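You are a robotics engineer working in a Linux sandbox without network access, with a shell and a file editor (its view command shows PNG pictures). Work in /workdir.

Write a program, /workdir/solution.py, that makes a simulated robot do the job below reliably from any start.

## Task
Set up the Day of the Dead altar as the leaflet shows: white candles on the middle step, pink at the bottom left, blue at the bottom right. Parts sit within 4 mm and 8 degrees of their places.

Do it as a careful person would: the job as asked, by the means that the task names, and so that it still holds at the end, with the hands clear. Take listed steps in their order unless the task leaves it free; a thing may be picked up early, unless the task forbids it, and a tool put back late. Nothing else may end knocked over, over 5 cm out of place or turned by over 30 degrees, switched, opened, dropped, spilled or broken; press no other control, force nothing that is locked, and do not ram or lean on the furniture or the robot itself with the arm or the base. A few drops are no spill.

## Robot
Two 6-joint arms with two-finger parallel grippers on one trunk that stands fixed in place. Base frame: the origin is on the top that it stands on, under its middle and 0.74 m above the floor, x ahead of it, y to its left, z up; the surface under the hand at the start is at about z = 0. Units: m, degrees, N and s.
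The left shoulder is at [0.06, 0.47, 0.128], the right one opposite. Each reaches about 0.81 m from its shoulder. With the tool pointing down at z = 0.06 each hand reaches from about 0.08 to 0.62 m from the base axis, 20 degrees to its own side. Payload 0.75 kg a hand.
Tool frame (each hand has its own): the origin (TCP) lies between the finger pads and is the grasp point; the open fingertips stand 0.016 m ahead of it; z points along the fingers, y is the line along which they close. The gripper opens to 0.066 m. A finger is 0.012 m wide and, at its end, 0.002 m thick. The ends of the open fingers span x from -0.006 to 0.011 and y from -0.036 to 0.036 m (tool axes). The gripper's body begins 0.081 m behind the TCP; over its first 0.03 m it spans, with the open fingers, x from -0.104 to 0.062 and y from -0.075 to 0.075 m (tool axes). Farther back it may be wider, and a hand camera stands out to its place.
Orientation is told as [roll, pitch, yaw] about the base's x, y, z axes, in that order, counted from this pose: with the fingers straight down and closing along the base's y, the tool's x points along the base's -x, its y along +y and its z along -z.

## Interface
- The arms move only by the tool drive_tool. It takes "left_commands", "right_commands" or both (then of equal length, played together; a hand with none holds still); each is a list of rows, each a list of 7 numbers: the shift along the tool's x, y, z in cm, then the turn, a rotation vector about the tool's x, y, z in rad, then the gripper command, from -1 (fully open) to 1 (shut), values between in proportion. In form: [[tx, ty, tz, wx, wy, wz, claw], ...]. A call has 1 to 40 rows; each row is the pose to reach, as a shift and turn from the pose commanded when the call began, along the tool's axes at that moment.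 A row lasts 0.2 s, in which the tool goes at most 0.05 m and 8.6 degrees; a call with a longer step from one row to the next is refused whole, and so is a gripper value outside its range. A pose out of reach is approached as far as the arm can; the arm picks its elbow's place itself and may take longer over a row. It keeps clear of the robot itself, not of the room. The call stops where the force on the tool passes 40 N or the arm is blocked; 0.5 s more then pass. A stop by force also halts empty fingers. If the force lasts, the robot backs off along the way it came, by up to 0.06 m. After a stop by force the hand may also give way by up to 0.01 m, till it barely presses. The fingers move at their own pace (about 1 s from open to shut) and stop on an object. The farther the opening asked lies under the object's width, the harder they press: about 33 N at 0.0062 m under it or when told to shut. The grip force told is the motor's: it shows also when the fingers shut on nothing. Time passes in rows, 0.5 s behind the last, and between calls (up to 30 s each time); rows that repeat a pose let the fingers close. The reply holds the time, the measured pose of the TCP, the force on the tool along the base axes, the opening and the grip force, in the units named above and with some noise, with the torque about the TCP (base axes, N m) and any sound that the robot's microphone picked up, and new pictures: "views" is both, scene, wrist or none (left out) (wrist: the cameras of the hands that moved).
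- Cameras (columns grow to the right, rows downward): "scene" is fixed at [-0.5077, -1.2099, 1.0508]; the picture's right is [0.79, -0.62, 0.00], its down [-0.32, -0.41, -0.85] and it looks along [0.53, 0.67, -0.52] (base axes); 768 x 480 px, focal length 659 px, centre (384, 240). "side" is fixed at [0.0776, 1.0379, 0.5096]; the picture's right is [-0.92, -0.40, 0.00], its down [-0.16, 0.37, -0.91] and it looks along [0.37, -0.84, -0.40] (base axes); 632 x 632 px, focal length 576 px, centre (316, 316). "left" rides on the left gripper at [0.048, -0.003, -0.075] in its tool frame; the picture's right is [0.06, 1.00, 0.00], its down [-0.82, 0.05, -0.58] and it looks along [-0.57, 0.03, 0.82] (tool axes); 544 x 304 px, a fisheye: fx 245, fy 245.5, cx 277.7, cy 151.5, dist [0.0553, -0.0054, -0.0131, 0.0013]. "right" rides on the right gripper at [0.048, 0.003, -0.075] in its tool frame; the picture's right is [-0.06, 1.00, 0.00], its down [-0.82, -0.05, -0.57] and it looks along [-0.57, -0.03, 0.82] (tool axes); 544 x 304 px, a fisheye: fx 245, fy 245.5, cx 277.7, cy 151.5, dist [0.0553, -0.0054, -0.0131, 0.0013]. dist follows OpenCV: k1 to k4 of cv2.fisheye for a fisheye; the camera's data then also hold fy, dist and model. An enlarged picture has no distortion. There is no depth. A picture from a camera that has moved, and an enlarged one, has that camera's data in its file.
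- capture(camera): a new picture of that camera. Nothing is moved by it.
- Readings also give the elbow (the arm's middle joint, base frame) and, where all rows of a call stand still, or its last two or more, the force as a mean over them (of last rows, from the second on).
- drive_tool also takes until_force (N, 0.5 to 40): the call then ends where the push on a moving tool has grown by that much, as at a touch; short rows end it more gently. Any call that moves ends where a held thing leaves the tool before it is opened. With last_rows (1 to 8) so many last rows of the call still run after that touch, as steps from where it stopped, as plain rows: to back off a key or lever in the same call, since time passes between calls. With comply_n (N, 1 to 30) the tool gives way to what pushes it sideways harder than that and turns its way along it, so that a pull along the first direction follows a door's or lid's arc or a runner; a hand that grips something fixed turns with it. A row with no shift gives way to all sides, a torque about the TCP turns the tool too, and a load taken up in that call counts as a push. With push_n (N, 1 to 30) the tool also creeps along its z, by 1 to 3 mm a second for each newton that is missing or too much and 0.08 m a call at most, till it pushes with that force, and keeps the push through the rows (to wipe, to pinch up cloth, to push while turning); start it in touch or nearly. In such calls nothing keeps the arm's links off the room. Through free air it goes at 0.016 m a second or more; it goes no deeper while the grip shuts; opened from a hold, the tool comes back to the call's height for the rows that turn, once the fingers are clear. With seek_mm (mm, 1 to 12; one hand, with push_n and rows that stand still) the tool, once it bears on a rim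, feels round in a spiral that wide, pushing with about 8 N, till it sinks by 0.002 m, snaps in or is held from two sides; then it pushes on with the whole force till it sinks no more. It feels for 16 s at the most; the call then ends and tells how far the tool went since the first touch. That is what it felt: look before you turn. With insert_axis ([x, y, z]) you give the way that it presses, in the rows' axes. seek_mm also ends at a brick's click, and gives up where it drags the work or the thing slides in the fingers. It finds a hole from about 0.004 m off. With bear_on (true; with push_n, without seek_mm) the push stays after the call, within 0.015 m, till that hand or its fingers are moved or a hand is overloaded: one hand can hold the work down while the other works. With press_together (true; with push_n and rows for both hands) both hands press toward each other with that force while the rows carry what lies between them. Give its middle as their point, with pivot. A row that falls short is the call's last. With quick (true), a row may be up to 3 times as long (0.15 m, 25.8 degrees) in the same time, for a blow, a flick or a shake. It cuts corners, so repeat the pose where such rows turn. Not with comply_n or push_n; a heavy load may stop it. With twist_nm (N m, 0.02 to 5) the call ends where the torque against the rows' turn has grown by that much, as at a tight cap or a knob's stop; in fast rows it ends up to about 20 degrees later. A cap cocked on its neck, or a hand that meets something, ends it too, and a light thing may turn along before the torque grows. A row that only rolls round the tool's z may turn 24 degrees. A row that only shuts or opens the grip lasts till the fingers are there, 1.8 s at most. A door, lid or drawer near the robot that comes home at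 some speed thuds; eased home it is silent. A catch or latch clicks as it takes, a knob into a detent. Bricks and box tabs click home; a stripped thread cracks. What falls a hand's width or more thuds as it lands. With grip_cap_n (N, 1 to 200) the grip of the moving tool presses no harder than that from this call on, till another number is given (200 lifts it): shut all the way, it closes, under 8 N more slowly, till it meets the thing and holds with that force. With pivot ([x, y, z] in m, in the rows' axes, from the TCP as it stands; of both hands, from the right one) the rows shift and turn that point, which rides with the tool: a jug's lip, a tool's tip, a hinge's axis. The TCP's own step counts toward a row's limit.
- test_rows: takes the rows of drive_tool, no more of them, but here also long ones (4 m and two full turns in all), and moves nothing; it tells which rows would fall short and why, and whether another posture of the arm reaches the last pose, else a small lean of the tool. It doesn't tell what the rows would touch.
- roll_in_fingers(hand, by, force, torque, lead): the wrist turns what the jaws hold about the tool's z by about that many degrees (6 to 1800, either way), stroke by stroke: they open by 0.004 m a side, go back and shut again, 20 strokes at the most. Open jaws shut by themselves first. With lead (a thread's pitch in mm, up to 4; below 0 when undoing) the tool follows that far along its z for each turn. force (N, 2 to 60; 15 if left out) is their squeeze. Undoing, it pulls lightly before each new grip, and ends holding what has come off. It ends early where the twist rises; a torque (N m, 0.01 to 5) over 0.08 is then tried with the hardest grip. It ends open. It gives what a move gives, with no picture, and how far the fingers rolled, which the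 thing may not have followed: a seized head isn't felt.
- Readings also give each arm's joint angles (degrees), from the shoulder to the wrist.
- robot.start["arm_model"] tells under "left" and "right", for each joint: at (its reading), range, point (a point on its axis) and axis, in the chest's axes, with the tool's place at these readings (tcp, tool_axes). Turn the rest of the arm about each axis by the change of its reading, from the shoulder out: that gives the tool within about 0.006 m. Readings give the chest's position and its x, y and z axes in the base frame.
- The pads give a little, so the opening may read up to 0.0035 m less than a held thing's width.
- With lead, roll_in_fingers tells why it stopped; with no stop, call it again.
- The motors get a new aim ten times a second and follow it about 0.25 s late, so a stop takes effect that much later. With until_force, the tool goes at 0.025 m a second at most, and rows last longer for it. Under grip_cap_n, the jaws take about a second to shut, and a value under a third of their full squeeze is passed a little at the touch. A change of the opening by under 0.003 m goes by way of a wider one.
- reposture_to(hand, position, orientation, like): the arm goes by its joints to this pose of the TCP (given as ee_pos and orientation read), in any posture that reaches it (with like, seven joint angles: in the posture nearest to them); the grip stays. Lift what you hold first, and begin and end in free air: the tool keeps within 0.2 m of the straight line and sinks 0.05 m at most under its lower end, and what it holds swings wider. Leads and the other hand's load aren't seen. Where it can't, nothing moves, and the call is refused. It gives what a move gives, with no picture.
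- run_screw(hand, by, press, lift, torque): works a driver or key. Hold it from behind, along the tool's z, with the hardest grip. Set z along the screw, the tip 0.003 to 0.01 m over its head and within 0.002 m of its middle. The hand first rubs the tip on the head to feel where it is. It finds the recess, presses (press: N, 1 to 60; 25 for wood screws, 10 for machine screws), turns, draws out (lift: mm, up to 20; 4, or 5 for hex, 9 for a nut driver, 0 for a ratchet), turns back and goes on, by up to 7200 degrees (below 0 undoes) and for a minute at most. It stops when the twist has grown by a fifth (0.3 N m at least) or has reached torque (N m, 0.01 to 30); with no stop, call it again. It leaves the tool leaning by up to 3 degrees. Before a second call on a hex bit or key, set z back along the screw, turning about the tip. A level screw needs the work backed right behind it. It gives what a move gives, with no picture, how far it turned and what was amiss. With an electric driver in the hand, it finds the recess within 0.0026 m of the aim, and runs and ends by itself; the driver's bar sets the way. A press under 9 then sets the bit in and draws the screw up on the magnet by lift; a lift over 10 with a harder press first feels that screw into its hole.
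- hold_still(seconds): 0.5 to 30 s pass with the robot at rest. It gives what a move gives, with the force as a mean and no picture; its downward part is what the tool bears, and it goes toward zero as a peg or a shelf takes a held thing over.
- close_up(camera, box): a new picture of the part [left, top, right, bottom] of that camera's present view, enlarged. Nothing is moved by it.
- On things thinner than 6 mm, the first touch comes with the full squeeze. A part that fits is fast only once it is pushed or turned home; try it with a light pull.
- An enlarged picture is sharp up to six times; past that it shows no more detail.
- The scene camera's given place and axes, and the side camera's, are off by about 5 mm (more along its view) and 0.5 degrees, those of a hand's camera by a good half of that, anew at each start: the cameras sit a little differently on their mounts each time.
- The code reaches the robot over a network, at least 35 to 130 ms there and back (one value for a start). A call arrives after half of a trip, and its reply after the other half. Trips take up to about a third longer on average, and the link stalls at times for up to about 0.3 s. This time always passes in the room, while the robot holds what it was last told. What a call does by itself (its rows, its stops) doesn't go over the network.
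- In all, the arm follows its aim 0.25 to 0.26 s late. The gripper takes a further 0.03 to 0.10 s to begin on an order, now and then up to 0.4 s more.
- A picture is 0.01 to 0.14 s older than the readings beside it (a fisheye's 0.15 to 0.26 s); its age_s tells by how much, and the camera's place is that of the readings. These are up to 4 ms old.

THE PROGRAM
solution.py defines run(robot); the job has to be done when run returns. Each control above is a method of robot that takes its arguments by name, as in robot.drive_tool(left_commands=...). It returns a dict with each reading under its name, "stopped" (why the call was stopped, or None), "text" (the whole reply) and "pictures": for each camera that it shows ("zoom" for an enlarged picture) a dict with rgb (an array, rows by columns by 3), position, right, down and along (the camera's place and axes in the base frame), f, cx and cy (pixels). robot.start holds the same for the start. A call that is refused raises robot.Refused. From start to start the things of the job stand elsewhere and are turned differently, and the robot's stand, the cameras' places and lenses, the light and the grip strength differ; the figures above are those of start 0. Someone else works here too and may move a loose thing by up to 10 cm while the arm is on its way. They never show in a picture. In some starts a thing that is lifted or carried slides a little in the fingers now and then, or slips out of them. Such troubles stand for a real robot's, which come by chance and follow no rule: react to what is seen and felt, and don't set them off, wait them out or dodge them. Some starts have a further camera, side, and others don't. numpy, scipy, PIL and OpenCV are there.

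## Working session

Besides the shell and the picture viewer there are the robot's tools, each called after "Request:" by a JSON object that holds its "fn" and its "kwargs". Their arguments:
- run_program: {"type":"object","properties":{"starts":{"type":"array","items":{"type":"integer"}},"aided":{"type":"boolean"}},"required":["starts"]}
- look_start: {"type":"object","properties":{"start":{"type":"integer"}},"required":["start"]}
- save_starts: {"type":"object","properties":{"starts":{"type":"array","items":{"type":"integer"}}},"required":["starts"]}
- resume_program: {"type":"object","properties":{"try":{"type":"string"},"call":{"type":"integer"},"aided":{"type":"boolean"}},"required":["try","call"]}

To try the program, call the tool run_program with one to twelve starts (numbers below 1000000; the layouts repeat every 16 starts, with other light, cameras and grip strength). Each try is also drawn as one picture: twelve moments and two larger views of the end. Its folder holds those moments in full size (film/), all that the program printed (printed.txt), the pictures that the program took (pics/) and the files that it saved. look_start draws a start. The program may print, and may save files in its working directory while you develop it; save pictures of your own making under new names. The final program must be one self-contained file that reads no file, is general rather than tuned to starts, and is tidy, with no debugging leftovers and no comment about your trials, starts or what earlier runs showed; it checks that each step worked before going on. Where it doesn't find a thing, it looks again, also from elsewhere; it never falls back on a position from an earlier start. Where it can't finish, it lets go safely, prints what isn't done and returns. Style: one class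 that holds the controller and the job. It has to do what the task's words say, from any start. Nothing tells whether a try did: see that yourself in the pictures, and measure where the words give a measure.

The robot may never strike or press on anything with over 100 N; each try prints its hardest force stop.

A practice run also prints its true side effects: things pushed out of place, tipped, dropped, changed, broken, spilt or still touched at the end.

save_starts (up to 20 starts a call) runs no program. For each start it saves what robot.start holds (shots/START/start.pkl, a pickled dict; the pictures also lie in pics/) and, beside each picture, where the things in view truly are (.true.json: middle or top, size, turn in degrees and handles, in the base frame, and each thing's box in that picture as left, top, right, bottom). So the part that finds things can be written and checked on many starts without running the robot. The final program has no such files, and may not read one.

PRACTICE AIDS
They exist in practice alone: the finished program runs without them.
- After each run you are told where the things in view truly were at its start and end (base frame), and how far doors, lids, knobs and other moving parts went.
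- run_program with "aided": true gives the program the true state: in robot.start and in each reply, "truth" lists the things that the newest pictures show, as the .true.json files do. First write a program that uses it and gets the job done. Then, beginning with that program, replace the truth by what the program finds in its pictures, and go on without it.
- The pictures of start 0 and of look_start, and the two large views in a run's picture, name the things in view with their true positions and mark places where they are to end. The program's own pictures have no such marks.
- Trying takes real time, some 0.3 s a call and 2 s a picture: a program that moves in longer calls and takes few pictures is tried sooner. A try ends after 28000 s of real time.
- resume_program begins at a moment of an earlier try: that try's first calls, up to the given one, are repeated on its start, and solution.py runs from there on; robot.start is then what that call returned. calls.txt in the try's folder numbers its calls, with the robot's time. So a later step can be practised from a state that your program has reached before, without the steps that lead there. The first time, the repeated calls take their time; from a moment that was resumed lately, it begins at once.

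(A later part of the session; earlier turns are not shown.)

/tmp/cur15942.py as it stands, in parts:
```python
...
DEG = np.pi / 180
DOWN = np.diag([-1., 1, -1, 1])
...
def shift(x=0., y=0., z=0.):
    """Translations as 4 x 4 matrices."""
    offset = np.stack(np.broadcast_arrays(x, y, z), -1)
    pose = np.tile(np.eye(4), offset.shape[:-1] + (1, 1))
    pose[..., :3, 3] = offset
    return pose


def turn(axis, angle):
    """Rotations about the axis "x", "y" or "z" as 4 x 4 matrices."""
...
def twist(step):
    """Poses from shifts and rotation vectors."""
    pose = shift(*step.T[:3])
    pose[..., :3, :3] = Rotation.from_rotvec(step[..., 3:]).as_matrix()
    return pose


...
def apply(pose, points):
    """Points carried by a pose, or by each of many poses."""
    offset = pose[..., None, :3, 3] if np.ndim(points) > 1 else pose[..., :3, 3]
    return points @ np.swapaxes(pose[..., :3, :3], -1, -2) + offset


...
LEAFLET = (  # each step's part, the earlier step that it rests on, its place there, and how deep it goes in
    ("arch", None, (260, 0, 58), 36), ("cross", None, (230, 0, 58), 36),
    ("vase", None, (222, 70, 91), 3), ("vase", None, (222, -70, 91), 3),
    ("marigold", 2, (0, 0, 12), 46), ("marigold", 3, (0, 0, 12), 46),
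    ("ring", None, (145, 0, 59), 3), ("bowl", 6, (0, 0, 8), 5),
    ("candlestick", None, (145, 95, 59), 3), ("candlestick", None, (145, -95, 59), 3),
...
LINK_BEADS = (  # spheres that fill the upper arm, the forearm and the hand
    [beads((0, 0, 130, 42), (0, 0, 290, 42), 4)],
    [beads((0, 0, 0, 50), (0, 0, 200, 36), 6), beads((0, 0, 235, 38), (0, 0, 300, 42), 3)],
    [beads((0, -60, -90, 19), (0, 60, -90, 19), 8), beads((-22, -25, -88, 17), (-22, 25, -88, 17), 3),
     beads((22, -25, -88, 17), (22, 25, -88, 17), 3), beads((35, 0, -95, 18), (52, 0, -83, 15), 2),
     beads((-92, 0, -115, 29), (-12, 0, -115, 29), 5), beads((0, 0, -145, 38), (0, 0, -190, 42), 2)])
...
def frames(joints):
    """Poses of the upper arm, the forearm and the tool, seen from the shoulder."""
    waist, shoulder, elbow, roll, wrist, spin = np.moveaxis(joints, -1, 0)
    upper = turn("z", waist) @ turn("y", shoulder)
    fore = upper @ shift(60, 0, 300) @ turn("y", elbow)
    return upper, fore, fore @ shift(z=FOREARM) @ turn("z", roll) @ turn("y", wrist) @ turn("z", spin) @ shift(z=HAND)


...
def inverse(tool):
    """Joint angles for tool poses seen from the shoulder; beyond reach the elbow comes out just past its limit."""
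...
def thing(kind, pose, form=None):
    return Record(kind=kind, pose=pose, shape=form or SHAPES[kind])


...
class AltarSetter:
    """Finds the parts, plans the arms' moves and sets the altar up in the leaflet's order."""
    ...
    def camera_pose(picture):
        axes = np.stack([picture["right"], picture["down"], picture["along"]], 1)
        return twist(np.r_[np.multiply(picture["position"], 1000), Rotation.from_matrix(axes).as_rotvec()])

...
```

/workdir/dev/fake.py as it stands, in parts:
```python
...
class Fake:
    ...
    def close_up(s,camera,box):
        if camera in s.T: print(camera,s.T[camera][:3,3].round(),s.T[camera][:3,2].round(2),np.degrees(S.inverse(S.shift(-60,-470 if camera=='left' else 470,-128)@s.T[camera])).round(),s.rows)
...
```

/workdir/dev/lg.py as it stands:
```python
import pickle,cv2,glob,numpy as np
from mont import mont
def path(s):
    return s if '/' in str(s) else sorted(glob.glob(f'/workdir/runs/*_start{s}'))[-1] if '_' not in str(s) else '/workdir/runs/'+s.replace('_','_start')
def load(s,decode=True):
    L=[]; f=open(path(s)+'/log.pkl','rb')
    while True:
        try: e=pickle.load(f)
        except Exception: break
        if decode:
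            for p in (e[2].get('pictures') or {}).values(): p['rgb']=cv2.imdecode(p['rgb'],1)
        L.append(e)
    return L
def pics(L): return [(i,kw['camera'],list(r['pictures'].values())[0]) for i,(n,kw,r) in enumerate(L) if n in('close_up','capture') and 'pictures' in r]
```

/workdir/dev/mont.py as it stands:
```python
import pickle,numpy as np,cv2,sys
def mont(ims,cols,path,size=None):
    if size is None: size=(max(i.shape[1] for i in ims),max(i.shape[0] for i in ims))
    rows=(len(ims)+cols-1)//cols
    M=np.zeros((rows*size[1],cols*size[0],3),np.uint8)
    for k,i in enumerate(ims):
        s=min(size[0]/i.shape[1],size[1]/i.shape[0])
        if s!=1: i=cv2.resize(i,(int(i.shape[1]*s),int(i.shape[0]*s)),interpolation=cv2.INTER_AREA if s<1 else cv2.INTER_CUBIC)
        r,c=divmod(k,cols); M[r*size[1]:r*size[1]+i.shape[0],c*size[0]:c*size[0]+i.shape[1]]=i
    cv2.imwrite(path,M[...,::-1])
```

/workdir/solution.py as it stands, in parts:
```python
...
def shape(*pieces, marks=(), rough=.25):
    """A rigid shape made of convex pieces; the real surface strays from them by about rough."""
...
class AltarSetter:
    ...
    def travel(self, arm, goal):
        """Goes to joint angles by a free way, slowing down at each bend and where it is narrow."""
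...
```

```bash
cd /workdir/runs/046_start421/pics; python - <<'E'
import cv2,numpy as np
a=cv2.imread('358_scene.png'); b=cv2.imread('360_side.png'); c=cv2.imread('359_right.png'); d=cv2.imread('357_zoom.png')
def f(im,h=700): return cv2.resize(im,None,fx=h/im.shape[0],fy=h/im.shape[0],interpolation=cv2.INTER_CUBIC)
cv2.imwrite('/tmp/s421.png',np.hstack([f(a[80:280,280:480]),f(b[100:450,80:430]),f(d)[:,100:600]]))
E
sed -n 262,352p /workdir/solution.py; sed -n 722,843p /workdir/solution.py
```

```text
# ------------------------------------------------------------------ the arms

UPPER_ARM, FOREARM, HAND = np.hypot(300, 60), 300, 199.7
BEND = np.arctan2(60, 300)
JOINT_LOW = np.array([-120, -75, 22, -150, 14, -163]) * DEG
JOINT_HIGH = np.array([120, 68, 165, 150, 121, 163]) * DEG
RESERVE = 2 * DEG  # how far a joint may go past these limits, which hold for planning
FRICTION = np.array([.12, .75, .38, .14, .17, .14]) * DEG  # by how much each joint trails its command
OPEN = 66
PADS = np.array([2.7, 0, 8])  # where the fingers hold a thing, in the tool's frame

FINGER_BEADS = np.vstack([beads((3, 1.5, 14.5, 1.5), (2, 4, 4, 3.5), 4), beads((2, 5.5, -1, 4), (0, 15, -35, 9), 5),
                          beads((-1, 1.5, 14.5, 1.5), (-16, 12, -48, 8), 8),
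                          beads((7, 1.5, 14.5, 1.5), (22, 12, -48, 8), 8), [(0, 15, -62, 17)]])
LINK_BEADS = (  # spheres that fill the upper arm, the forearm and the hand
    [beads((0, 0, 130, 42), (0, 0, 290, 42), 4)],
    [beads((0, 0, 0, 50), (0, 0, 200, 36), 6), beads((0, 0, 235, 38), (0, 0, 300, 42), 3)],
    [beads((0, -60, -90, 19), (0, 60, -90, 19), 8), beads((-22, -25, -88, 17), (-22, 25, -88, 17), 3),
     beads((22, -25, -88, 17), (22, 25, -88, 17), 3), beads((35, 0, -95, 18), (52, 0, -83, 15), 2),
     beads((-92, 0, -115, 29), (-12, 0, -115, 29), 5), beads((0, 0, -145, 38), (0, 0, -190, 42), 2)])
LINKS = [shape(*[solid(np.vstack([ball(bead[:3], bead[3]) for bead in row[[0, -1]]]), BLACK) for row in rows])
         for rows in LINK_BEADS]
FINGER = np.vstack([box((-2, 8), (0, 2), [16]), box((-7, 12), (1.3, 9), [0]), box((-18, 19), (4, 23), [-30]),
                    box((-24, 30), (5, 26), [-48]), box((-18, 20), (7, 26), [-73])])
FINGERS = {side: shape(solid(FINGER * (1, side, 1), BLACK)) for side in (1, -1)}
PEDESTAL = shape(solid(lathe((105, -128), (105, -112), sides=12), BLACK),
                 solid(lathe((75, -112), (72, -45), (55, 30), sides=12), BLACK),
                 solid(box((-200, -60), (-50, 50), (-128, -50)), BLACK))
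KEEP_OUT = (0, 0, -75, 119)  # a sphere under the shoulder that the robot does not let its hand enter
HUB = 40  # how near the wrist may come to the waist's axis, where the tool's pose no longer decides the posture
MAST = shape(solid(lathe((45, 0), (45, 50), (25, 80), sides=12), BLACK),
             solid(np.vstack([ball((-10, 0, 80), 26), ball((-170, 0, 580), 32)]), BLACK),
             solid(ball((-135, 0, 670), 85), BLACK))


def hand_beads(opening):
    """Spheres that fill an empty hand, in the tool's frame."""
    fingers = FINGER_BEADS + (0, opening / 2, 0, 0)
    return np.vstack([*LINK_BEADS[2], fingers, fingers * (1, -1, 1, 1)])


def frames(joints):
    """Poses of the upper arm, the forearm and the tool, seen from the shoulder."""
    waist, shoulder, elbow, roll, wrist, spin = np.moveaxis(joints, -1, 0)
    upper = turn("z", waist) @ turn("y", shoulder)
    fore = upper @ shift(60, 0, 300) @ turn("y", elbow)
    return upper, fore, fore @ shift(z=FOREARM) @ turn("z", roll) @ turn("y", wrist) @ turn("z", spin) @ shift(z=HAND)


def forward(joints):
    return frames(joints)[2]


def inverse(tool):
    """Joint angles for tool poses seen from the shoulder; beyond reach the elbow comes out just past its limit."""
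    x, y, z = np.moveaxis(tool[..., :3, 3] - HAND * tool[..., :3, 2], -1, 0)
    cosine = (x * x + y * y + z * z - UPPER_ARM ** 2 - FOREARM ** 2) / (2 * UPPER_ARM * FOREARM)
    bend = np.maximum(np.arccos(np.clip(cosine, -1, 1)), JOINT_LOW[2] - RESERVE - BEND)
    lean = np.arctan2(np.hypot(x, y), z) - np.arctan2(FOREARM * np.sin(bend), UPPER_ARM + FOREARM * np.cos(bend))
    waist = np.arctan2(y, x)
    wrist = turn("y", -lean - bend) @ turn("z", -waist) @ tool
    return np.stack([waist, lean - BEND, bend + BEND, np.arctan2(wrist[..., 1, 2], wrist[..., 0, 2]),
                     np.arccos(np.clip(wrist[..., 2, 2], -1, 1)), np.arctan2(wrist[..., 2, 1], -wrist[..., 2, 0])], -1)


def sag(joints):
    """How far the arm's weight pulls each joint beyond its command."""
    upper, fore = np.sin(joints[..., 1] + BEND), np.sin(joints[..., 1] + joints[..., 2])
    angles = np.zeros_like(joints)
    angles[..., 1], angles[..., 2] = .7 * upper + .55 * fore, .6 * fore
    return angles * DEG


# ------------------------------------------------------------------ pictures

GAZE = 13 * DEG  # angle between the fingers and the middle of a hand camera's free view
WIDE, NEAR = (.18, 0, .84, .5), (.28, 0, .74, .5)  # parts of a hand camera's picture
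TONES = np.array([[1 / 3, 1, 0], [1 / 3, -1, 1], [1 / 3, 0, -1]])  # log colour to lightness, redness and yellowness
PALETTE = (  # colour, its mean tones beside the altar's white, and their spreads
    (TABLE, -.68, -.41, -.02, .14, .06, .04), (TABLE, -1.15, -.36, 0, .35, .07, .05),
    (WHITE, -.03, 0, 0, .15, .04, .04), (WAX, -.45, .03, .06, .25, .04, .05), (BEIGE, -.25, .03, .12, .15, .04, .03),
    (HOLE, -1.6, -.14, 0, .25, .1, .05), (HOLE, -1.5, 0, 0, .45, .07, .05), (BLACK, -.6, -.03, -.12, .3, .05, .06),
    (WOOD, -.45, .12, .22, .15, .04, .04), (WOOD, -.76, .12, .25, .27, .04, .04),
    (STRAW, -.55, .11, .4, .25, .06, .06), (STRAW, -.98, .2, .46, .3, .06, .08), (CLAY, -1.05, .53, .29, .3, .08, .09),
    (ORANGE, -.76, .34, 1.05, .3, .12, .2), (ORANGE, -1.4, .54, .83, .35, .1, .17),
    (ORANGE, -1.8, .58, .56, .25, .1, .12), (OLIVE, -.98, -.11, .36, .3, .07, .09),
    (GREEN, -1.1, -.56, .42, .25, .11, .08), (GREEN, -1, -.36, .33, .4, .07, .07),
    (PINK, -.7, .74, -.36, .22, .12, .08), (BLUE, -.83, -.45, -.42, .22, .12, .08),
    (PURPLE, -.82, .31, -.66, .3, .1, .12))
    def other(self, arm):
        return self.arms[arm is self.arms[0]]

    @staticmethod
    def joints(arm):
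        return arm.reading + arm.offsets

    def tool(self, arm):
        return arm.base @ forward(self.joints(arm))

    @staticmethod
    def reach(arm, tools):
        """Joint angles for tool poses, and whether the arm can take them."""
        joints = inverse(inv(arm.base) @ tools)
        return joints, ((joints > JOINT_LOW) & (joints < JOINT_HIGH)).all(-1)

    @staticmethod
    def links(arm, joints, width):
        """An arm's links and fingers, as things."""
        poses = [arm.base @ pose for pose in frames(joints)]
        return ([thing("link", pose, form) for pose, form in zip(poses, LINKS)]
                + [thing("finger", poses[2] @ shift(y=side * width / 2), form) for side, form in FINGERS.items()])

    def stand(self):
        """The fixed parts of the robot, as things."""
        return [thing("mast", np.eye(4), MAST)] + [thing("pedestal", arm.base, PEDESTAL) for arm in self.arms]

    # -------------------------------------------------------------- moving

    def obstacles(self, arm=None, ignored=(), ghosts=()):
        """The skins of the things, and for an arm also of the other arm, ready for distance queries.

        The robot keeps its arms apart by their readings, so the other arm also counts where it is read to be.
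        """
        body = self.stand() + list(ghosts)
        if arm:
            other, ignored = self.other(arm), (arm.held, *ignored)
            as_read = Record(base=arm.base @ turn("z", arm.offsets[0]) @ inv(arm.shoulder) @ other.shoulder)
            body += self.links(other, self.joints(other), other.width) + self.links(as_read, other.reading, 0)[:3]
        skins = [apply(item.pose, item.shape.skin) for item in self.others(*ignored)]
        skins += [apply(item.pose, item.shape.skin[::4]) for item in body]
        return cKDTree(np.vstack(skins), balanced_tree=False)

    def clearance(self, arm, joints, obstacles, hand, limit=SAFE + 5, close=False):
        """The least distance from the arm, with the spheres of its hand, to anything else, up to a limit.

        In close work, gaps at the fingertips count threefold. Otherwise the height over the table
        counts a third, since loose things may have been moved there.
        """
        groups = [np.vstack(rows) for rows in LINK_BEADS[:2]] + [hand]
        upper, fore, tool = [apply(arm.base @ pose, group[:, :3]) for pose, group in zip(frames(joints), groups)]
        centres, radii = np.concatenate([upper, fore, tool], 1), np.vstack(groups)[:, 3]
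        gaps = (centres[..., 2] - radii - self.floor + 1) / (1 if close else 3)
        gaps[:, :len(groups[0])] = limit
        for chosen in (radii < 5, (radii >= 5) & (radii < 20), radii >= 20):
            nearest = obstacles.query(centres[:, chosen], distance_upper_bound=radii[chosen].max() + limit)[0]
            gaps[:, chosen] = np.minimum(gaps[:, chosen], nearest - radii[chosen])
        gaps[:, radii < 5] *= 3 if close else 1
        own = norm(tool[:, ::2, None] - upper[:, None], axis=-1).min(2) - hand[::2, 3] - radii[0]
        as_read = apply(forward(joints - arm.offsets), hand[:, :3])
        barred = norm(as_read - KEEP_OUT[:3], axis=-1) - hand[:, 3] - KEEP_OUT[3]
        off_axis = norm(fore[:, -1:, :2] - arm.base[:2, 3], axis=-1) - HUB
        return np.hstack([gaps, own, off_axis, 4 * barred[:, hand[:, 3] > 1]]).min(1, initial=limit)

    @staticmethod
    def load(part, grip):
        """A few well spread points of a part, as small spheres in the tool's frame."""
        points = np.vstack([part.shape.corners, part.shape.skin[::5]])
        chosen, gaps = [], np.full(len(points), np.inf)
        for _ in range(50):
            chosen.append(points[gaps.argmax()])
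            gaps = np.minimum(gaps, norm(points - chosen[-1], axis=1))
        return np.insert(apply(grip, np.array(chosen)), 3, 1, 1)

    def hand(self, arm):
        """Spheres that fill a hand and what it holds."""
        if arm.held:
            return np.vstack([hand_beads(arm.width), self.load(arm.held, arm.grip)])
        return hand_beads(arm.opening)

    def route(self, arm, goal, room):
        """Joint angles by way of which the arm gets to the goal, found by growing a tree of ways from either end."""
        ends = np.array([arm.aim + arm.offsets, goal])
        margins, trees = self.clearance(arm, ends, *room), [[[end]] for end in ends]

        def line(start, end, step):
            return np.linspace(start, end, int(effort(end - start) / step) + 2)

        def stride(start, end):
            path = line(start, end, 12)
            wanted = np.minimum((margins - 2 + effort(path[:, None] - ends) * safe / 200).min(1), safe)
            for first in range(1, len(path), 15):
                free = self.clearance(arm, path[first:first + 15], *room) > wanted[first:first + 15]
                if not free.all():
                    return path[(first + free.argmin() - 1) * 4 // 5]
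            return end

        def grow(tree, target):
            way = tree[effort(np.array([way[-1] for way in tree]) - target).argmin()]
            tree.append(way + [stride(way[-1], target)])
            return tree[-1]

        def shortened(way):
            rest, stops = [node for pair in zip(way, way[1:]) for node in line(*pair, 70)[1:]], [ends[0]]
            while rest:
                last = next((i for i in reversed(range(len(rest))) if stride(stops[-1], rest[i]) is rest[i]), 0)
                stops, rest = stops + [rest[last]], rest[last + 1:]
            return stops

        for count in range(800):
            safe, side = SAFE / (1 + count / 250), count % 2
            step = self.random.normal(size=6) * np.repeat([3, .5 * DEG], 3) * (count % 25)
            near = trees[side][self.random.integers(len(trees[side]))][-1] if count > 20 else ends[side]
            target = self.reach(arm, shift(z=14 * (count % 11)) @ arm.base @ forward(near) @ twist(step))[0]
            if count % 7 == 6:
                target = self.random.normal((ends[side] + HOME) / 2, 35 * DEG)
            way = grow(trees[side], np.clip(target, JOINT_LOW, JOINT_HIGH))
            back = grow(trees[1 - side], way[-1])
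            if back[-1] is way[-1]:
                return shortened((way + back[::-1])[::1 - 2 * side])
        raise LookupError("no free way for the %s arm" % arm.name)
```

View /tmp/s421.png

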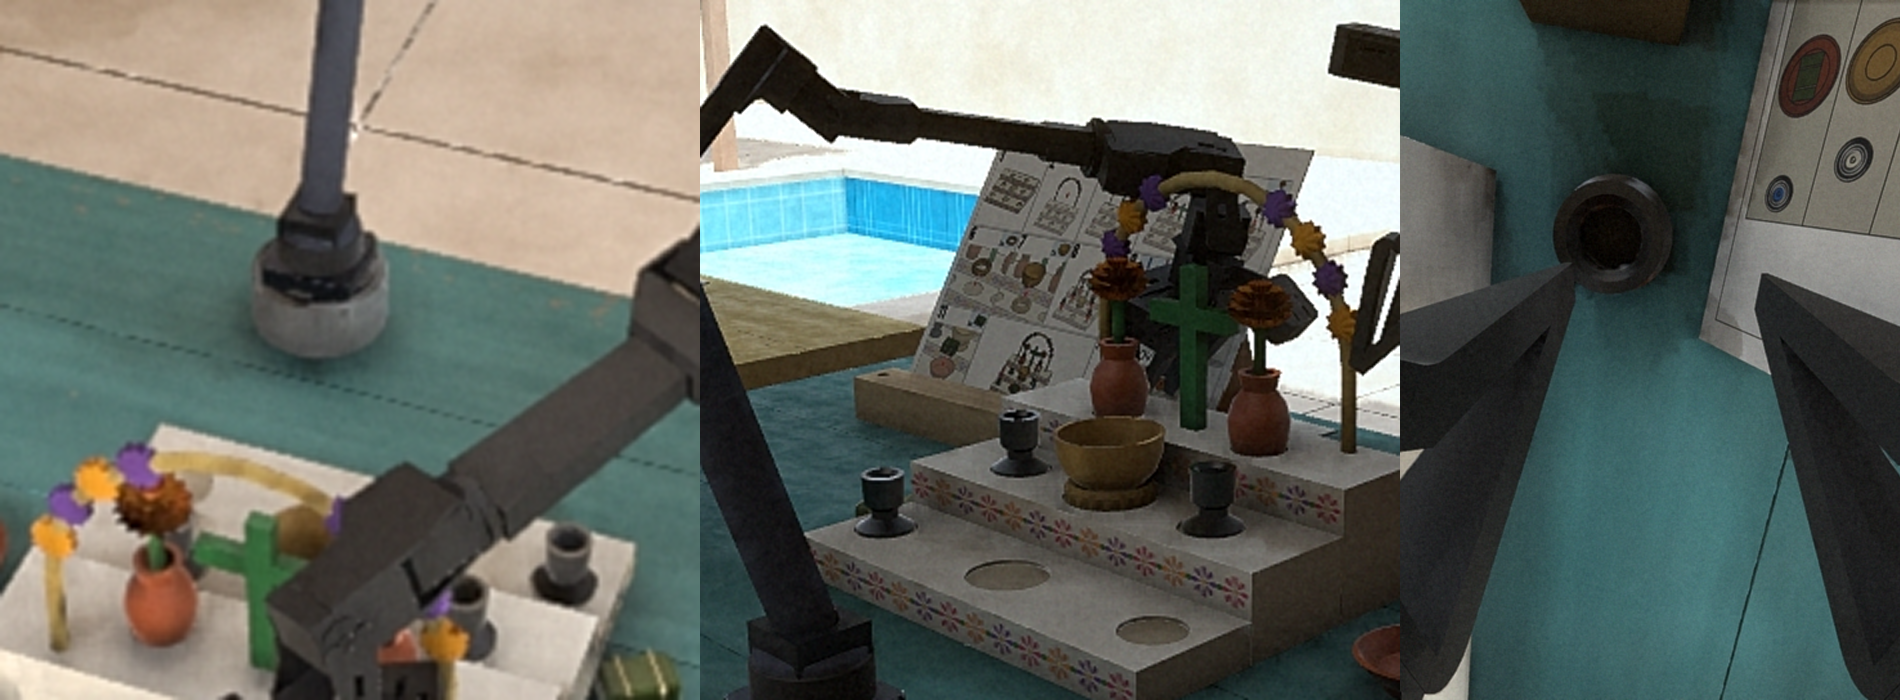

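```bash
cd /workdir/dev; cat dv.py | head -40; sed -n 650,721p ../solution.py; sed -n 1254,1327p ../solution.py; sed -n 1534,1562p ../solution.py;  sed -n 1703,1717p ../solution.py
```

```text
import glob,time,sys,os
os.environ.setdefault('OMP_NUM_THREADS','1'); os.environ.setdefault('OPENBLAS_NUM_THREADS','1')
_src=''.join(open(f).read() for f in sorted(glob.glob('/workdir/dev/src/p*.py')))
_fn='/tmp/cur%d.py'%os.getpid(); open(_fn,'w').write(_src)
exec(compile(_src,_fn,'exec'))
import pickle
import lg
from mont import mont
np.set_printoptions(precision=2,suppress=True,linewidth=220)
cv2.setNumThreads(1)
TRUTH=pickle.load(open('/workdir/dev/truth.pkl','rb'))
def draw(view,things,only=None,z=1):
    im=cv2.resize(view.rgb,None,fx=z,fy=z,interpolation=cv2.INTER_CUBIC)
    for t in only or things:
        for u in (outline(view,t,[o for o in things if o is not t])[1]+.5)*z: im[int(u[1]),int(u[0])]=(255,0,0) if t.kind not in('vase','plate') else (255,255,0)
    return im
def frames_of(s):
    L=lg.load(s); A=AltarSetter(Record(Refused=KeyError,start=L[0][2])); out=[]
    for n,kw,r in L[1:]:
        if 'left_ee_pos' in r: last=r
        if n in('close_up','capture'): out.append((kw['camera'],list(r['pictures'].values())[0],last))
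    return A,out
def cal(s):
    pose,arms,cams,V=pickle.load(open(f'/tmp/cal{s}.pkl','rb'))
    A=AltarSetter(Record(Refused=KeyError,start=pickle.load(open(f'/workdir/shots/{int(s)%16}/start.pkl','rb'))))
    for a,b in zip(A.arms,arms): vars(a).update(vars(b))
    for k in cams: vars(A.cameras[k]).update(vars(cams[k]))
    A.altar=thing('altar',pose); A.things=[A.altar]
    for v in V.values(): A.aim_view(v); A.balance(v)
    A.views=[V[i] for i in sorted(V)]
    return A
NM={'wooden cross':'cross','clay candlestick':'candlestick','altar candle':'candle','bud vase':'vase','paper marigold':'marigold','cane arch':'arch','vine ring':'ring','gourd bowl':'bowl','clay saucer':'plate'}
def world(s):
    A=cal(s); A.find_table(A.views); A.things+=[thing(k,p) for k,p in pickle.load(open(f'/tmp/things{s}.pkl','rb'))[1:]]
    return A
def label(v,things,robot,A,D):
    px=lattice(v,4); d=rays(v,px.reshape(-1,2)); e=v.pose[:3,3]; lab=np.where(A.on_table(floor_spots(v,d),20),0,999); dep=np.full(len(d),np.inf); names={0:('table',0)}
    for i,t in enumerate(things+robot):
        z,c=cast([t],e,d); m=z<dep; dep[m]=z[m]; lab[m]=(i+1)*20+c[m]
        if t.kind not in('link','finger','mast','pedestal'):
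# ------------------------------------------------------------------ the job

SAFE = 25  # clearance kept on the way from one place to another
ROOMY = 16  # clearance that is ample while taking hold or letting go
BACK = 45  # how far the hand backs off along its fingers
RISE = 50  # how far a part is lifted straight up
HOVER = 15  # how far over the rim of its seat a part is brought in
AWKWARD = -25  # a part lies awkwardly if the best way to take it is worth less
POOR = -60  # the worth of a way to take or leave a part that is just good enough
DETOUR = {"cross": -15, "candle": -25, "arch": -40}  # the worth of passing a part to the other hand
PATIENCE = 21  # how many tries a step gets
HOME = np.array([0, -38, 88, 0, 100, 0]) * DEG
TRAVEL = np.array([450, 450, 350, 130, 180, 90])  # roughly how far the hand goes for a radian of each joint
MIDDLE = np.array([330, 40])  # the middle of the working area
ARM_DOUBT = np.r_[np.array([4, 1.5, 1.5, 3.5, 2, 2]) * DEG,  # how far joint readings, base and camera mount may be off
                  25, 25, 2, np.array([.4, .4, .1]) * DEG, 3, 3, 3, np.full(3, .35 * DEG)]
ARM_SCATTER = np.r_[.35, .35, .3, np.full(3, .06 * DEG)]


def effort(change):
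    """The size of a change of joint angles."""
    return norm(change * TRAVEL, axis=-1)


class AltarSetter:
    """Finds the parts, plans the arms' moves and sets the altar up in the leaflet's order."""

    def __init__(self, robot):
        self.robot = robot
        self.troubles = RuntimeError, LookupError, ValueError, cv2.error, robot.Refused
        self.random = np.random.default_rng(0)
        self.cameras = {name: Record(lens=picture, pose=self.camera_pose(picture), white=np.full(3, 5.3))
                        for name, picture in robot.start["pictures"].items()}
        self.arms = [self.new_arm("left", 1), self.new_arm("right", -1)]
        self.read(robot.start)
        for arm in self.arms:
            arm.mount = arm.given_mount = inv(self.tool(arm)) @ self.cameras[arm.name].pose
        self.table = Record(pose=shift(*MIDDLE), half=np.array([380, 580]))
        self.altar = None
        self.things = []
        self.tasks = []
        self.floor = 230  # the arms keep above this height till the things on the table are known
        self.whim = 0  # how much chance goes into choices, so that a second try differs from the first
        self.spot = None  # where to look if the present action goes wrong

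    @staticmethod
    def new_arm(name, side):
        shoulder = shift(60, 470 * side, 128)
        return Record(name=name, side=side, shoulder=shoulder,
                      sightings=[], errors=np.zeros(18), base=shoulder, offsets=np.zeros(6),  # its calibration
                      opening=OPEN, play=16,  # the opening asked for, and by how much it exceeds a part's width
                      held=None, grip=None,  # the part in the fingers, and its pose in the tool's frame
                      adrift=True,  # whether its commanded pose is unknown
                      shunned=[])  # tool poses at which something went wrong

    # -------------------------------------------------------------- the robot's state

    @staticmethod
    def camera_pose(picture):
        axes = np.stack([picture["right"], picture["down"], picture["along"]], 1)
        return twist(np.r_[np.multiply(picture["position"], 1000), Rotation.from_matrix(axes).as_rotvec()])

    def read(self, reply):
        """Takes the arms' readings from a reply; what a hand holds moves with it."""
        for arm in self.arms:
            rotation = Rotation.from_euler("xyz", reply[arm.name + "_orientation"], degrees=True)
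            pose = twist(np.r_[np.multiply(reply[arm.name + "_ee_pos"], 1000), rotation.as_rotvec()]) @ DOWN
            arm.reading = inverse(inv(arm.shoulder) @ pose)
            arm.width = reply[arm.name + "_width"] * 1000
            if arm.held:
                arm.held.pose = self.tool(arm) @ arm.grip

    def stages(part, tools, rise=0):
        """Tool poses, three on the way of an empty hand away from a part there, and three on that of a hand with it."""
        back, raised = tools @ shift(z=-BACK), shift(z=rise) @ tools
        if part.kind == "tamal":
            back = shift(z=BACK) @ tools
        return np.stack([tools, (tools + back) / 2, back, shift(z=35) @ back,
                         (tools + raised) / 2, raised, raised + (back - tools) * .45])

    def ease(self, arm, stages, obstacles, opening, awkward=False):
        """How well an arm can go through the stages of taking hold or letting go; -inf where it cannot.

        For a part that lies awkwardly the margins are thinner, and the arm may fall a little short of the outer stages.
        """
        joints, least = self.reach(arm, stages)[0].reshape(len(stages), -1, 6), .5 if awkward else 2
        spares = np.minimum(joints - JOINT_LOW, JOINT_HIGH - joints) / DEG
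        spares[[2, 3, 5, 6]] += 4 * awkward
        spare = spares.min((0, 2))
        room = np.where((spare > least) & (np.ptp(joints, axis=0).max(1) < 1), ROOMY, 0.)
        for stage in joints:
            free = room > least
            room[free] = np.minimum(room[free], self.clearance(
                arm, stage[free], obstacles, hand_beads(opening), ROOMY, close=True))
        tilt = np.arccos(-stages[0, ..., 2, 2].clip(-1, 1)).ravel()
        cost = (80 / np.maximum(room, .5) + 40 / np.clip(spare, .5, 30)
                + joints[0, :, 3] ** 2 + joints[0, :, 5] ** 2 / 4 + 2 * tilt ** 2)
        for tool in arm.shunned:
            change = (stages[0] - tool).reshape(-1, 4, 4)
            cost += 8 * np.exp(-3 * (change[:, :3, :3] ** 2).sum((1, 2))) * (norm(change[:, :3, 3], axis=1) < 110)
        return np.where(room > least, -cost, -np.inf).reshape(stages.shape[1:-2])

    def takings(self, arm, part, group, obstacles):
        """How well an arm can lift a part by each of a group of grasps."""
        tools = part.pose @ group.tools
        able, scores = self.reach(arm, tools)[1], np.full(tools.shape[:2], -np.inf)
        if able.any():
            scores[able] = self.ease(arm, self.stages(part, tools[able], RISE), obstacles, group.opening, group.awkward)
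        return scores

    def access(self, part, ghosts=()):
        """How well a hand can take hold of a part, also if further things stand about."""
        obstacles = self.obstacles(ignored=[part], ghosts=ghosts)
        return max(self.takings(arm, part, group, obstacles).max() - group.cost
                   for arm in self.arms for group in self.grasps(part.kind, 8))

    def settings(self, arm, part, task, tools, opening):
        """For grasps of a part: the tool poses at which it is let go at its goal, and how well the arm manages them."""
        drop = np.maximum(task.depth + 14 - apply(tools, PADS)[..., 2], 0) * (task.depth > 40)
        poses = shift(z=drop) @ task.goal @ tools
        stages = self.stages(part, poses, task.depth - drop + HOVER)
        return poses, self.ease(arm, stages, self.obstacles(ignored=[part]), opening)

    def transfer(self, part, task, detour=-np.inf):
        """The best arm, grasp and tool pose to take a part to a goal. A change of grip on the way is worth detour."""
        obstacles, best = self.obstacles(ignored=[part]), Record(score=-np.inf, direct=False)
        awkward = self.access(part) < AWKWARD
        task = Record(goal=shift(z=2.5 * awkward) @ task.goal, depth=task.depth)  # a low grip lets go a little early
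        for group in self.grasps(part.kind, 16, awkward) + self.grasps(part.kind, 8, awkward):
            for arm in self.arms if best.score < -20 - group.cost else ():
                take = self.takings(arm, part, group, obstacles)
                usable = np.isfinite(take.max(0))
                if usable.any():
                    take, tools = take[:, usable], group.tools[:, usable]
                    places, leave = self.settings(arm, part, task, tools, group.opening)
                    scores = (take.max(0) + np.maximum(leave.max(0), detour) - group.cost
                              + self.random.normal(0, self.whim, usable.sum()))
                    if scores.max() > best.score:
                        index = scores.argmax()
                        best = Record(score=scores.max(), part=part, arm=arm, group=group,
                                      grip=inv(tools[take[:, index].argmax(), index]),
                                      place=places[leave[:, index].argmax(), index],
                                      direct=leave[:, index].max() > detour)
        return best

    @staticmethod
    def parkings(self, part, rest, slack=20):
        """Goals for a part that rests in some way on free places of the table, those in front of the altar first."""
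        places = np.insert(area((60, -420), (420, 460), 20).reshape(-1, 2), 2, 10, 1)
        room = np.minimum(self.obstacles(ignored=[part]).query(places)[0] - part.shape.radius, 60)
        worth = self.random.normal(6 * room - norm(places - self.altar.pose[:3, 3], axis=1), 40 * self.whim)
        covered = ground(self.others(part) + self.stand()[1:], places[:, :2]) > 0
        worth[(room < 10) | covered | ~self.on_table(places, 110)] = -np.inf
        yaws = around(1 if part.kind in ROUND and abs(rest[2, 2]) > .99 else 4)
        for _ in range(8):
            place = places[worth.argmax()]
            for yaw in yaws if np.isfinite(worth.max()) else ():
                yield Record(kind=None, goal=shift(*place[:2]) @ turn("z", yaw) @ rest, depth=3, slack=slack, base=None)
            worth[norm(places - place, axis=1) < 110] = -np.inf

    def park(self, part, task):
        """Moves a part to a place on the table from which it can be taken to its goal. Tells whether there is one."""
        options, access = [], self.access(part)
        for stop in self.parkings(part, rests(part.kind)[0]):
            plan = self.transfer(part, stop)
            if plan.direct:
                onward = self.transfer(thing(part.kind, stop.goal), task, POOR).score
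                options.append((plan.score + onward, plan, stop))
                if onward > -35 and plan.score > access - 30:
                    break
        if options:
            self.move(*max(options, key=lambda option: option[0])[1:])
        return bool(options)

    # -------------------------------------------------------------- the job
    def clear_back(self):
        """Brings forward the parts that are hard to get at, or would be once the altar is set."""
        dressing = [thing(task.kind, task.goal) for task in self.tasks]
        last = {task.kind: index for index, task in enumerate(self.tasks)}
        for self.whim in (0, 1, 1, 2, 2, 3):
            behind = [part for part in self.parts() if family(part.kind) not in HOLES
                      and self.access(part, dressing[:last[part.kind]]) < max(self.access(part) - 5, AWKWARD)]
            if not behind:
                return
            for part in behind:
                if any(part is item for item in self.parts()):
                    self.attempt(self.park, part, self.tasks[last[part.kind]])
                    for arm in self.arms:
                        self.lay_down(arm)
```

```bash
cd /workdir/dev; cat build.sh; ls; cat > /tmp/ov.py <<'E'
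from dv import *
import json
A=AltarSetter(Record(Refused=KeyError,start=pickle.load(open(f'/workdir/shots/5/start.pkl','rb'))))
def load(p):
    j=json.load(open(p[:-3]+'json'))
    return Record(camera='side',rgb=np.ascontiguousarray(cv2.imread(p)[...,::-1]),focal=j['f'],centre=np.array([j['cx'],j['cy']])-.5,pose=A.camera_pose(j),depths={},robot=[])
q=np.array([31.3, 39.8, 60.1, -16.7, 89.9, -51.0])*DEG
rot=Rotation.from_euler('xyz',[2.8,19.1,-83.3],degrees=True)
pose=twist(np.r_[517.7,259.4,79.7,rot.as_rotvec()])@DOWN
arm=A.arms[0]; q=inverse(inv(arm.shoulder)@pose); print(q/DEG)
arch=thing('arch',shift(180,120)@shift(*[l for l in LEAFLET if l[0]=='arch'][0][2]))
T=cKDTree(apply(arch.pose,arch.shape.skin))
for rows,f in zip(LINK_BEADS,frames(q)):
    b=np.vstack(rows); print((T.query(apply(arm.base@f,b[:,:3]))[0]-b[:,3]).round(0))
fore=arm.base@frames(q)[1]@turn('z',q[3]); P=apply(inv(fore),T.data); P=P[(P[:,2]<330)]; print(P[np.argsort(norm(P[:,:2],axis=1))[:5]])
E
python - < /tmp/ov.py
```

```text
cd /workdir/dev; cat src/p*.py tail.py > ../solution.py; echo "_RESUME = '$1'; _DROPS = ${DROPS:-0}; _HOOK = '''$2
'''" >> ../solution.py; python -m py_compile ../solution.py
a1.py
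a10.py
a11.py
a12.py
a2.py
a3.py
a4.py
a5.py
a6.py
a7.py
a8.py
a9.py
acc.py
all.sh
amap.py
amap2.py
amap3.py
amap4.py
bad.py
build.sh
cl.py
dist.py
dp.py
dry.py
dv.py
dz.py
e1.py
e2.py
e3.py
e4.py
ed.py
elb.py
endfit.py
endov.py
endpics.py
endxy.py
ev.sh
ex1.py
ex2.py
fake.py
fin.py
final.sh
final_v1.py
final_v2.py
final_v3.py
final_v4.py
flt.sh
g0.py
gw.py
kin0.py
lg.py
m.py
mg.py
mont.py
mv.py
nt.sh
pl.py
probe.py
prof.py
q1.py
r1.py
r2.py
rmap.py
rw.py
sm.sh
sn.py
src
src_016
src_023
src_024
src_028
src_v1
src_v2
src_v3
st.py
sv.py
t0.py
t1.py
t2.py
t3.py
t4.py
t5.py
t6.py
tail.py
tr.py
truth.pkl
truth.py
v0.py
why.py
x1.py
x2.py
x3.py
x4.py
[-31.26  39.65  60.43  16.72  89.7   50.98]
[314. 288. 265. 248.]
[180. 144. 108.  73.  41.  13.   1.   9.  27.]
[ -1.  12.  28.  43.  59.  76.  93. 109.  41.  62.  84.  27.  51.  76.  50.  59.  95.  80.  65.  53.  44.  30.  27.]
[[ 24.56 -29.78 232.57]
 [ 23.43 -30.75 233.05]
 [ 23.98 -30.54 235.23]
 [ 24.07 -30.49 235.44]
 [ 24.89 -29.83 234.21]]
```

```bash
cd /workdir; (sed '/^def run(robot):/,$d' dev/final_v4.py; cat <<'E'
def run(robot):
    import pickle
    A = AltarSetter(robot); arm = A.arms[0]; A.floor = 150
    out = []
    for q in ([-22, 10, 70, 0, 60, 0], [-22, 10, 70, 90, 60, 0], [-22, 10, 70, -90, 60, 0], [-22, 10, 70, 45, 60, 0]):
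        A.travel(arm, np.array(q) * DEG)
        cam = A.cameras["side"]
        c = apply(inv(cam.pose) @ arm.base @ frames(arm.reading)[1], np.array([0, 0, 290.]))
        u = c[:2] / c[2] * cam.lens["f"] + (cam.lens["cx"], cam.lens["cy"])
        print(u)
        u = np.clip(u, 115, 515)
        r = robot.close_up(camera="side", box=[int(u[0] - 115), int(u[1] - 115), int(u[0] + 115), int(u[1] + 115)])
        cam = A.cameras["scene"]
        c = apply(inv(cam.pose) @ arm.base @ frames(arm.reading)[1], np.array([0, 0, 290.]))
        u = c[:2] / c[2] * cam.lens["f"] + (cam.lens["cx"], cam.lens["cy"])
        u = np.clip(u, 60, 420)
        s = robot.close_up(camera="scene", box=[int(u[0] - 60), int(u[1] - 60), int(u[0] + 60), int(u[1] + 60)])
        out.append((arm.reading, r["pictures"]["zoom"], s["pictures"]["zoom"]))
    pickle.dump(out, open("fore.pkl", "wb"))
E
) > solution.py; sed -i 's/\[-22, 10, 70,/[-40, 25, 70,/g; s/A.floor = 150/A.floor = 100/; s/, 60, 0\]/, 30, 0]/g' solution.py; tail -22 solution.py | head -7
```

```text
                self.attempt(self.review, middle(self.altar) + 50 * UP)


def run(robot):
    import pickle
    A = AltarSetter(robot); arm = A.arms[0]; A.floor = 100
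    out = []
```

Request:
{"fn": "run_program", "kwargs": {"starts": [0], "aided": true}}

```text
start 0: the program ran to its end; ended at 22 s after 13 calls; force stops 0; side effects: none; picture: runs/047_start0/film.png
truly, at the start (base frame, m): wooden cross middle [0.46, -0.274, 0.084], turned -62.0 degrees; clay candlestick middle [0.356, 0.316, 0.022], turned 100.0 degrees; altar candle middle [0.359, -0.242, 0.052], turned -62.0 degrees; clay candlestick middle [0.117, 0.228, 0.022], turned 128.0 degrees; altar candle middle [0.405, -0.331, 0.052], turned -62.0 degrees; clay candlestick middle [0.297, 0.457, 0.022], turned -173.0 degrees; altar candle middle [0.429, -0.375, 0.052], turned -62.0 degrees; clay candlestick middle [0.199, 0.293, 0.022], turned 178.0 degrees; altar candle middle [0.382, -0.287, 0.052], turned -62.0 degrees; bud vase middle [0.293, 0.538, 0.029], turned 17.0 degrees; paper marigold middle [0.536, -0.383, 0.013], turned 163.0 degrees; bud vase middle [0.407, 0.502, 0.029], turned -172.0 degrees; paper marigold middle [0.666, -0.046, 0.014], turned 90.0 degrees; cane arch middle [0.507, 0.428, 0.117], turned -91.0 degrees; vine ring middle [0.6, 0.125, 0.008], turned 144.0 degrees; gourd bowl middle [0.212, -0.315, 0.021], turned 22.0 degrees
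truly, at the end (base frame, m): wooden cross middle [0.46, -0.274, 0.084], turned -62.0 degrees; clay candlestick middle [0.356, 0.316, 0.022], turned 100.0 degrees; altar candle middle [0.359, -0.242, 0.052], turned -62.0 degrees; clay candlestick middle [0.117, 0.228, 0.022], turned 128.0 degrees; altar candle middle [0.405, -0.331, 0.052], turned -62.0 degrees; clay candlestick middle [0.297, 0.457, 0.022], turned -173.0 degrees; altar candle middle [0.429, -0.375, 0.052], turned -62.0 degrees; clay candlestick middle [0.199, 0.293, 0.022], turned 178.0 degrees; altar candle middle [0.382, -0.287, 0.052], turned -62.0 degrees; bud vase middle [0.293, 0.538, 0.029], turned 17.0 degrees; paper marigold middle [0.536, -0.383, 0.013], turned 163.0 degrees; bud vase middle [0.407, 0.502, 0.029], turned -172.0 degrees; paper marigold middle [0.666, -0.046, 0.014], turned 90.0 degrees; cane arch middle [0.507, 0.428, 0.117], turned -91.0 degrees; vine ring middle [0.6, 0.125, 0.008], turned 144.0 degrees; gourd bowl middle [0.212, -0.315, 0.021], turned 22.0 degrees
[336.89608656 171.33750756]
[336.50449485 171.81006796]
[336.82887843 173.18468388]
[336.94094561 173.4756019 ]
```

```bash
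cd /workdir; cp dev/final_v4.py solution.py; ls runs/047*
```

```text
calls.txt
film
film.png
fore.pkl
pics
printed.txt
solution.py
```

```bash
cd /workdir/dev; cat > /tmp/ov2.py <<'E'
from dv import *
A=AltarSetter(Record(Refused=KeyError,start=pickle.load(open(f'/workdir/shots/0/start.pkl','rb'))))
arm=A.arms[0]; R=[[],[]]
for q,*P in pickle.load(open('/workdir/runs/047_start0/fore.pkl','rb'))[:3]:
    for r,j in zip(R,P):
        v=Record(camera='side',rgb=np.asarray(j['rgb']),focal=j['f'],centre=np.array([j['cx'],j['cy']])-.5,pose=A.camera_pose(j),depths={},robot=[])
        im=(255*(v.rgb/255.)**.55).astype('u1').copy(); m=np.zeros(im.shape[:2],'u1')
        for rows,f in zip(LINK_BEADS,frames(q)):
            b=np.vstack(rows); c=apply(inv(v.pose)@arm.base@f,b[:,:3]); u=c[:,:2]/c[:,2:]*v.focal+v.centre
            for p,rr in zip(u,b[:,3]*v.focal/c[:,2]): cv2.circle(m,tuple(int(x) for x in p),int(rr),255,-1); cv2.circle(im,tuple(int(x) for x in p),2,(0,255,0),-1)
        cv2.drawContours(im,cv2.findContours(m,cv2.RETR_LIST,cv2.CHAIN_APPROX_NONE)[0],-1,(255,0,0),1)
        print(im.shape,v.focal/c[:,2].mean())
        r.append(cv2.resize(im,(640,640)))
cv2.imwrite('/tmp/fo.png',np.vstack([np.hstack(r) for r in R])[...,::-1])
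E
python - < /tmp/ov2.py
```

```text
(632, 632, 3) 1.5533201390971716
(480, 768, 3) 1.4627500654149497
(632, 632, 3) 1.5989403064171548
(480, 768, 3) 1.4513986665148961
(632, 632, 3) 1.54326160399565
(480, 768, 3) 1.510794506952968
```

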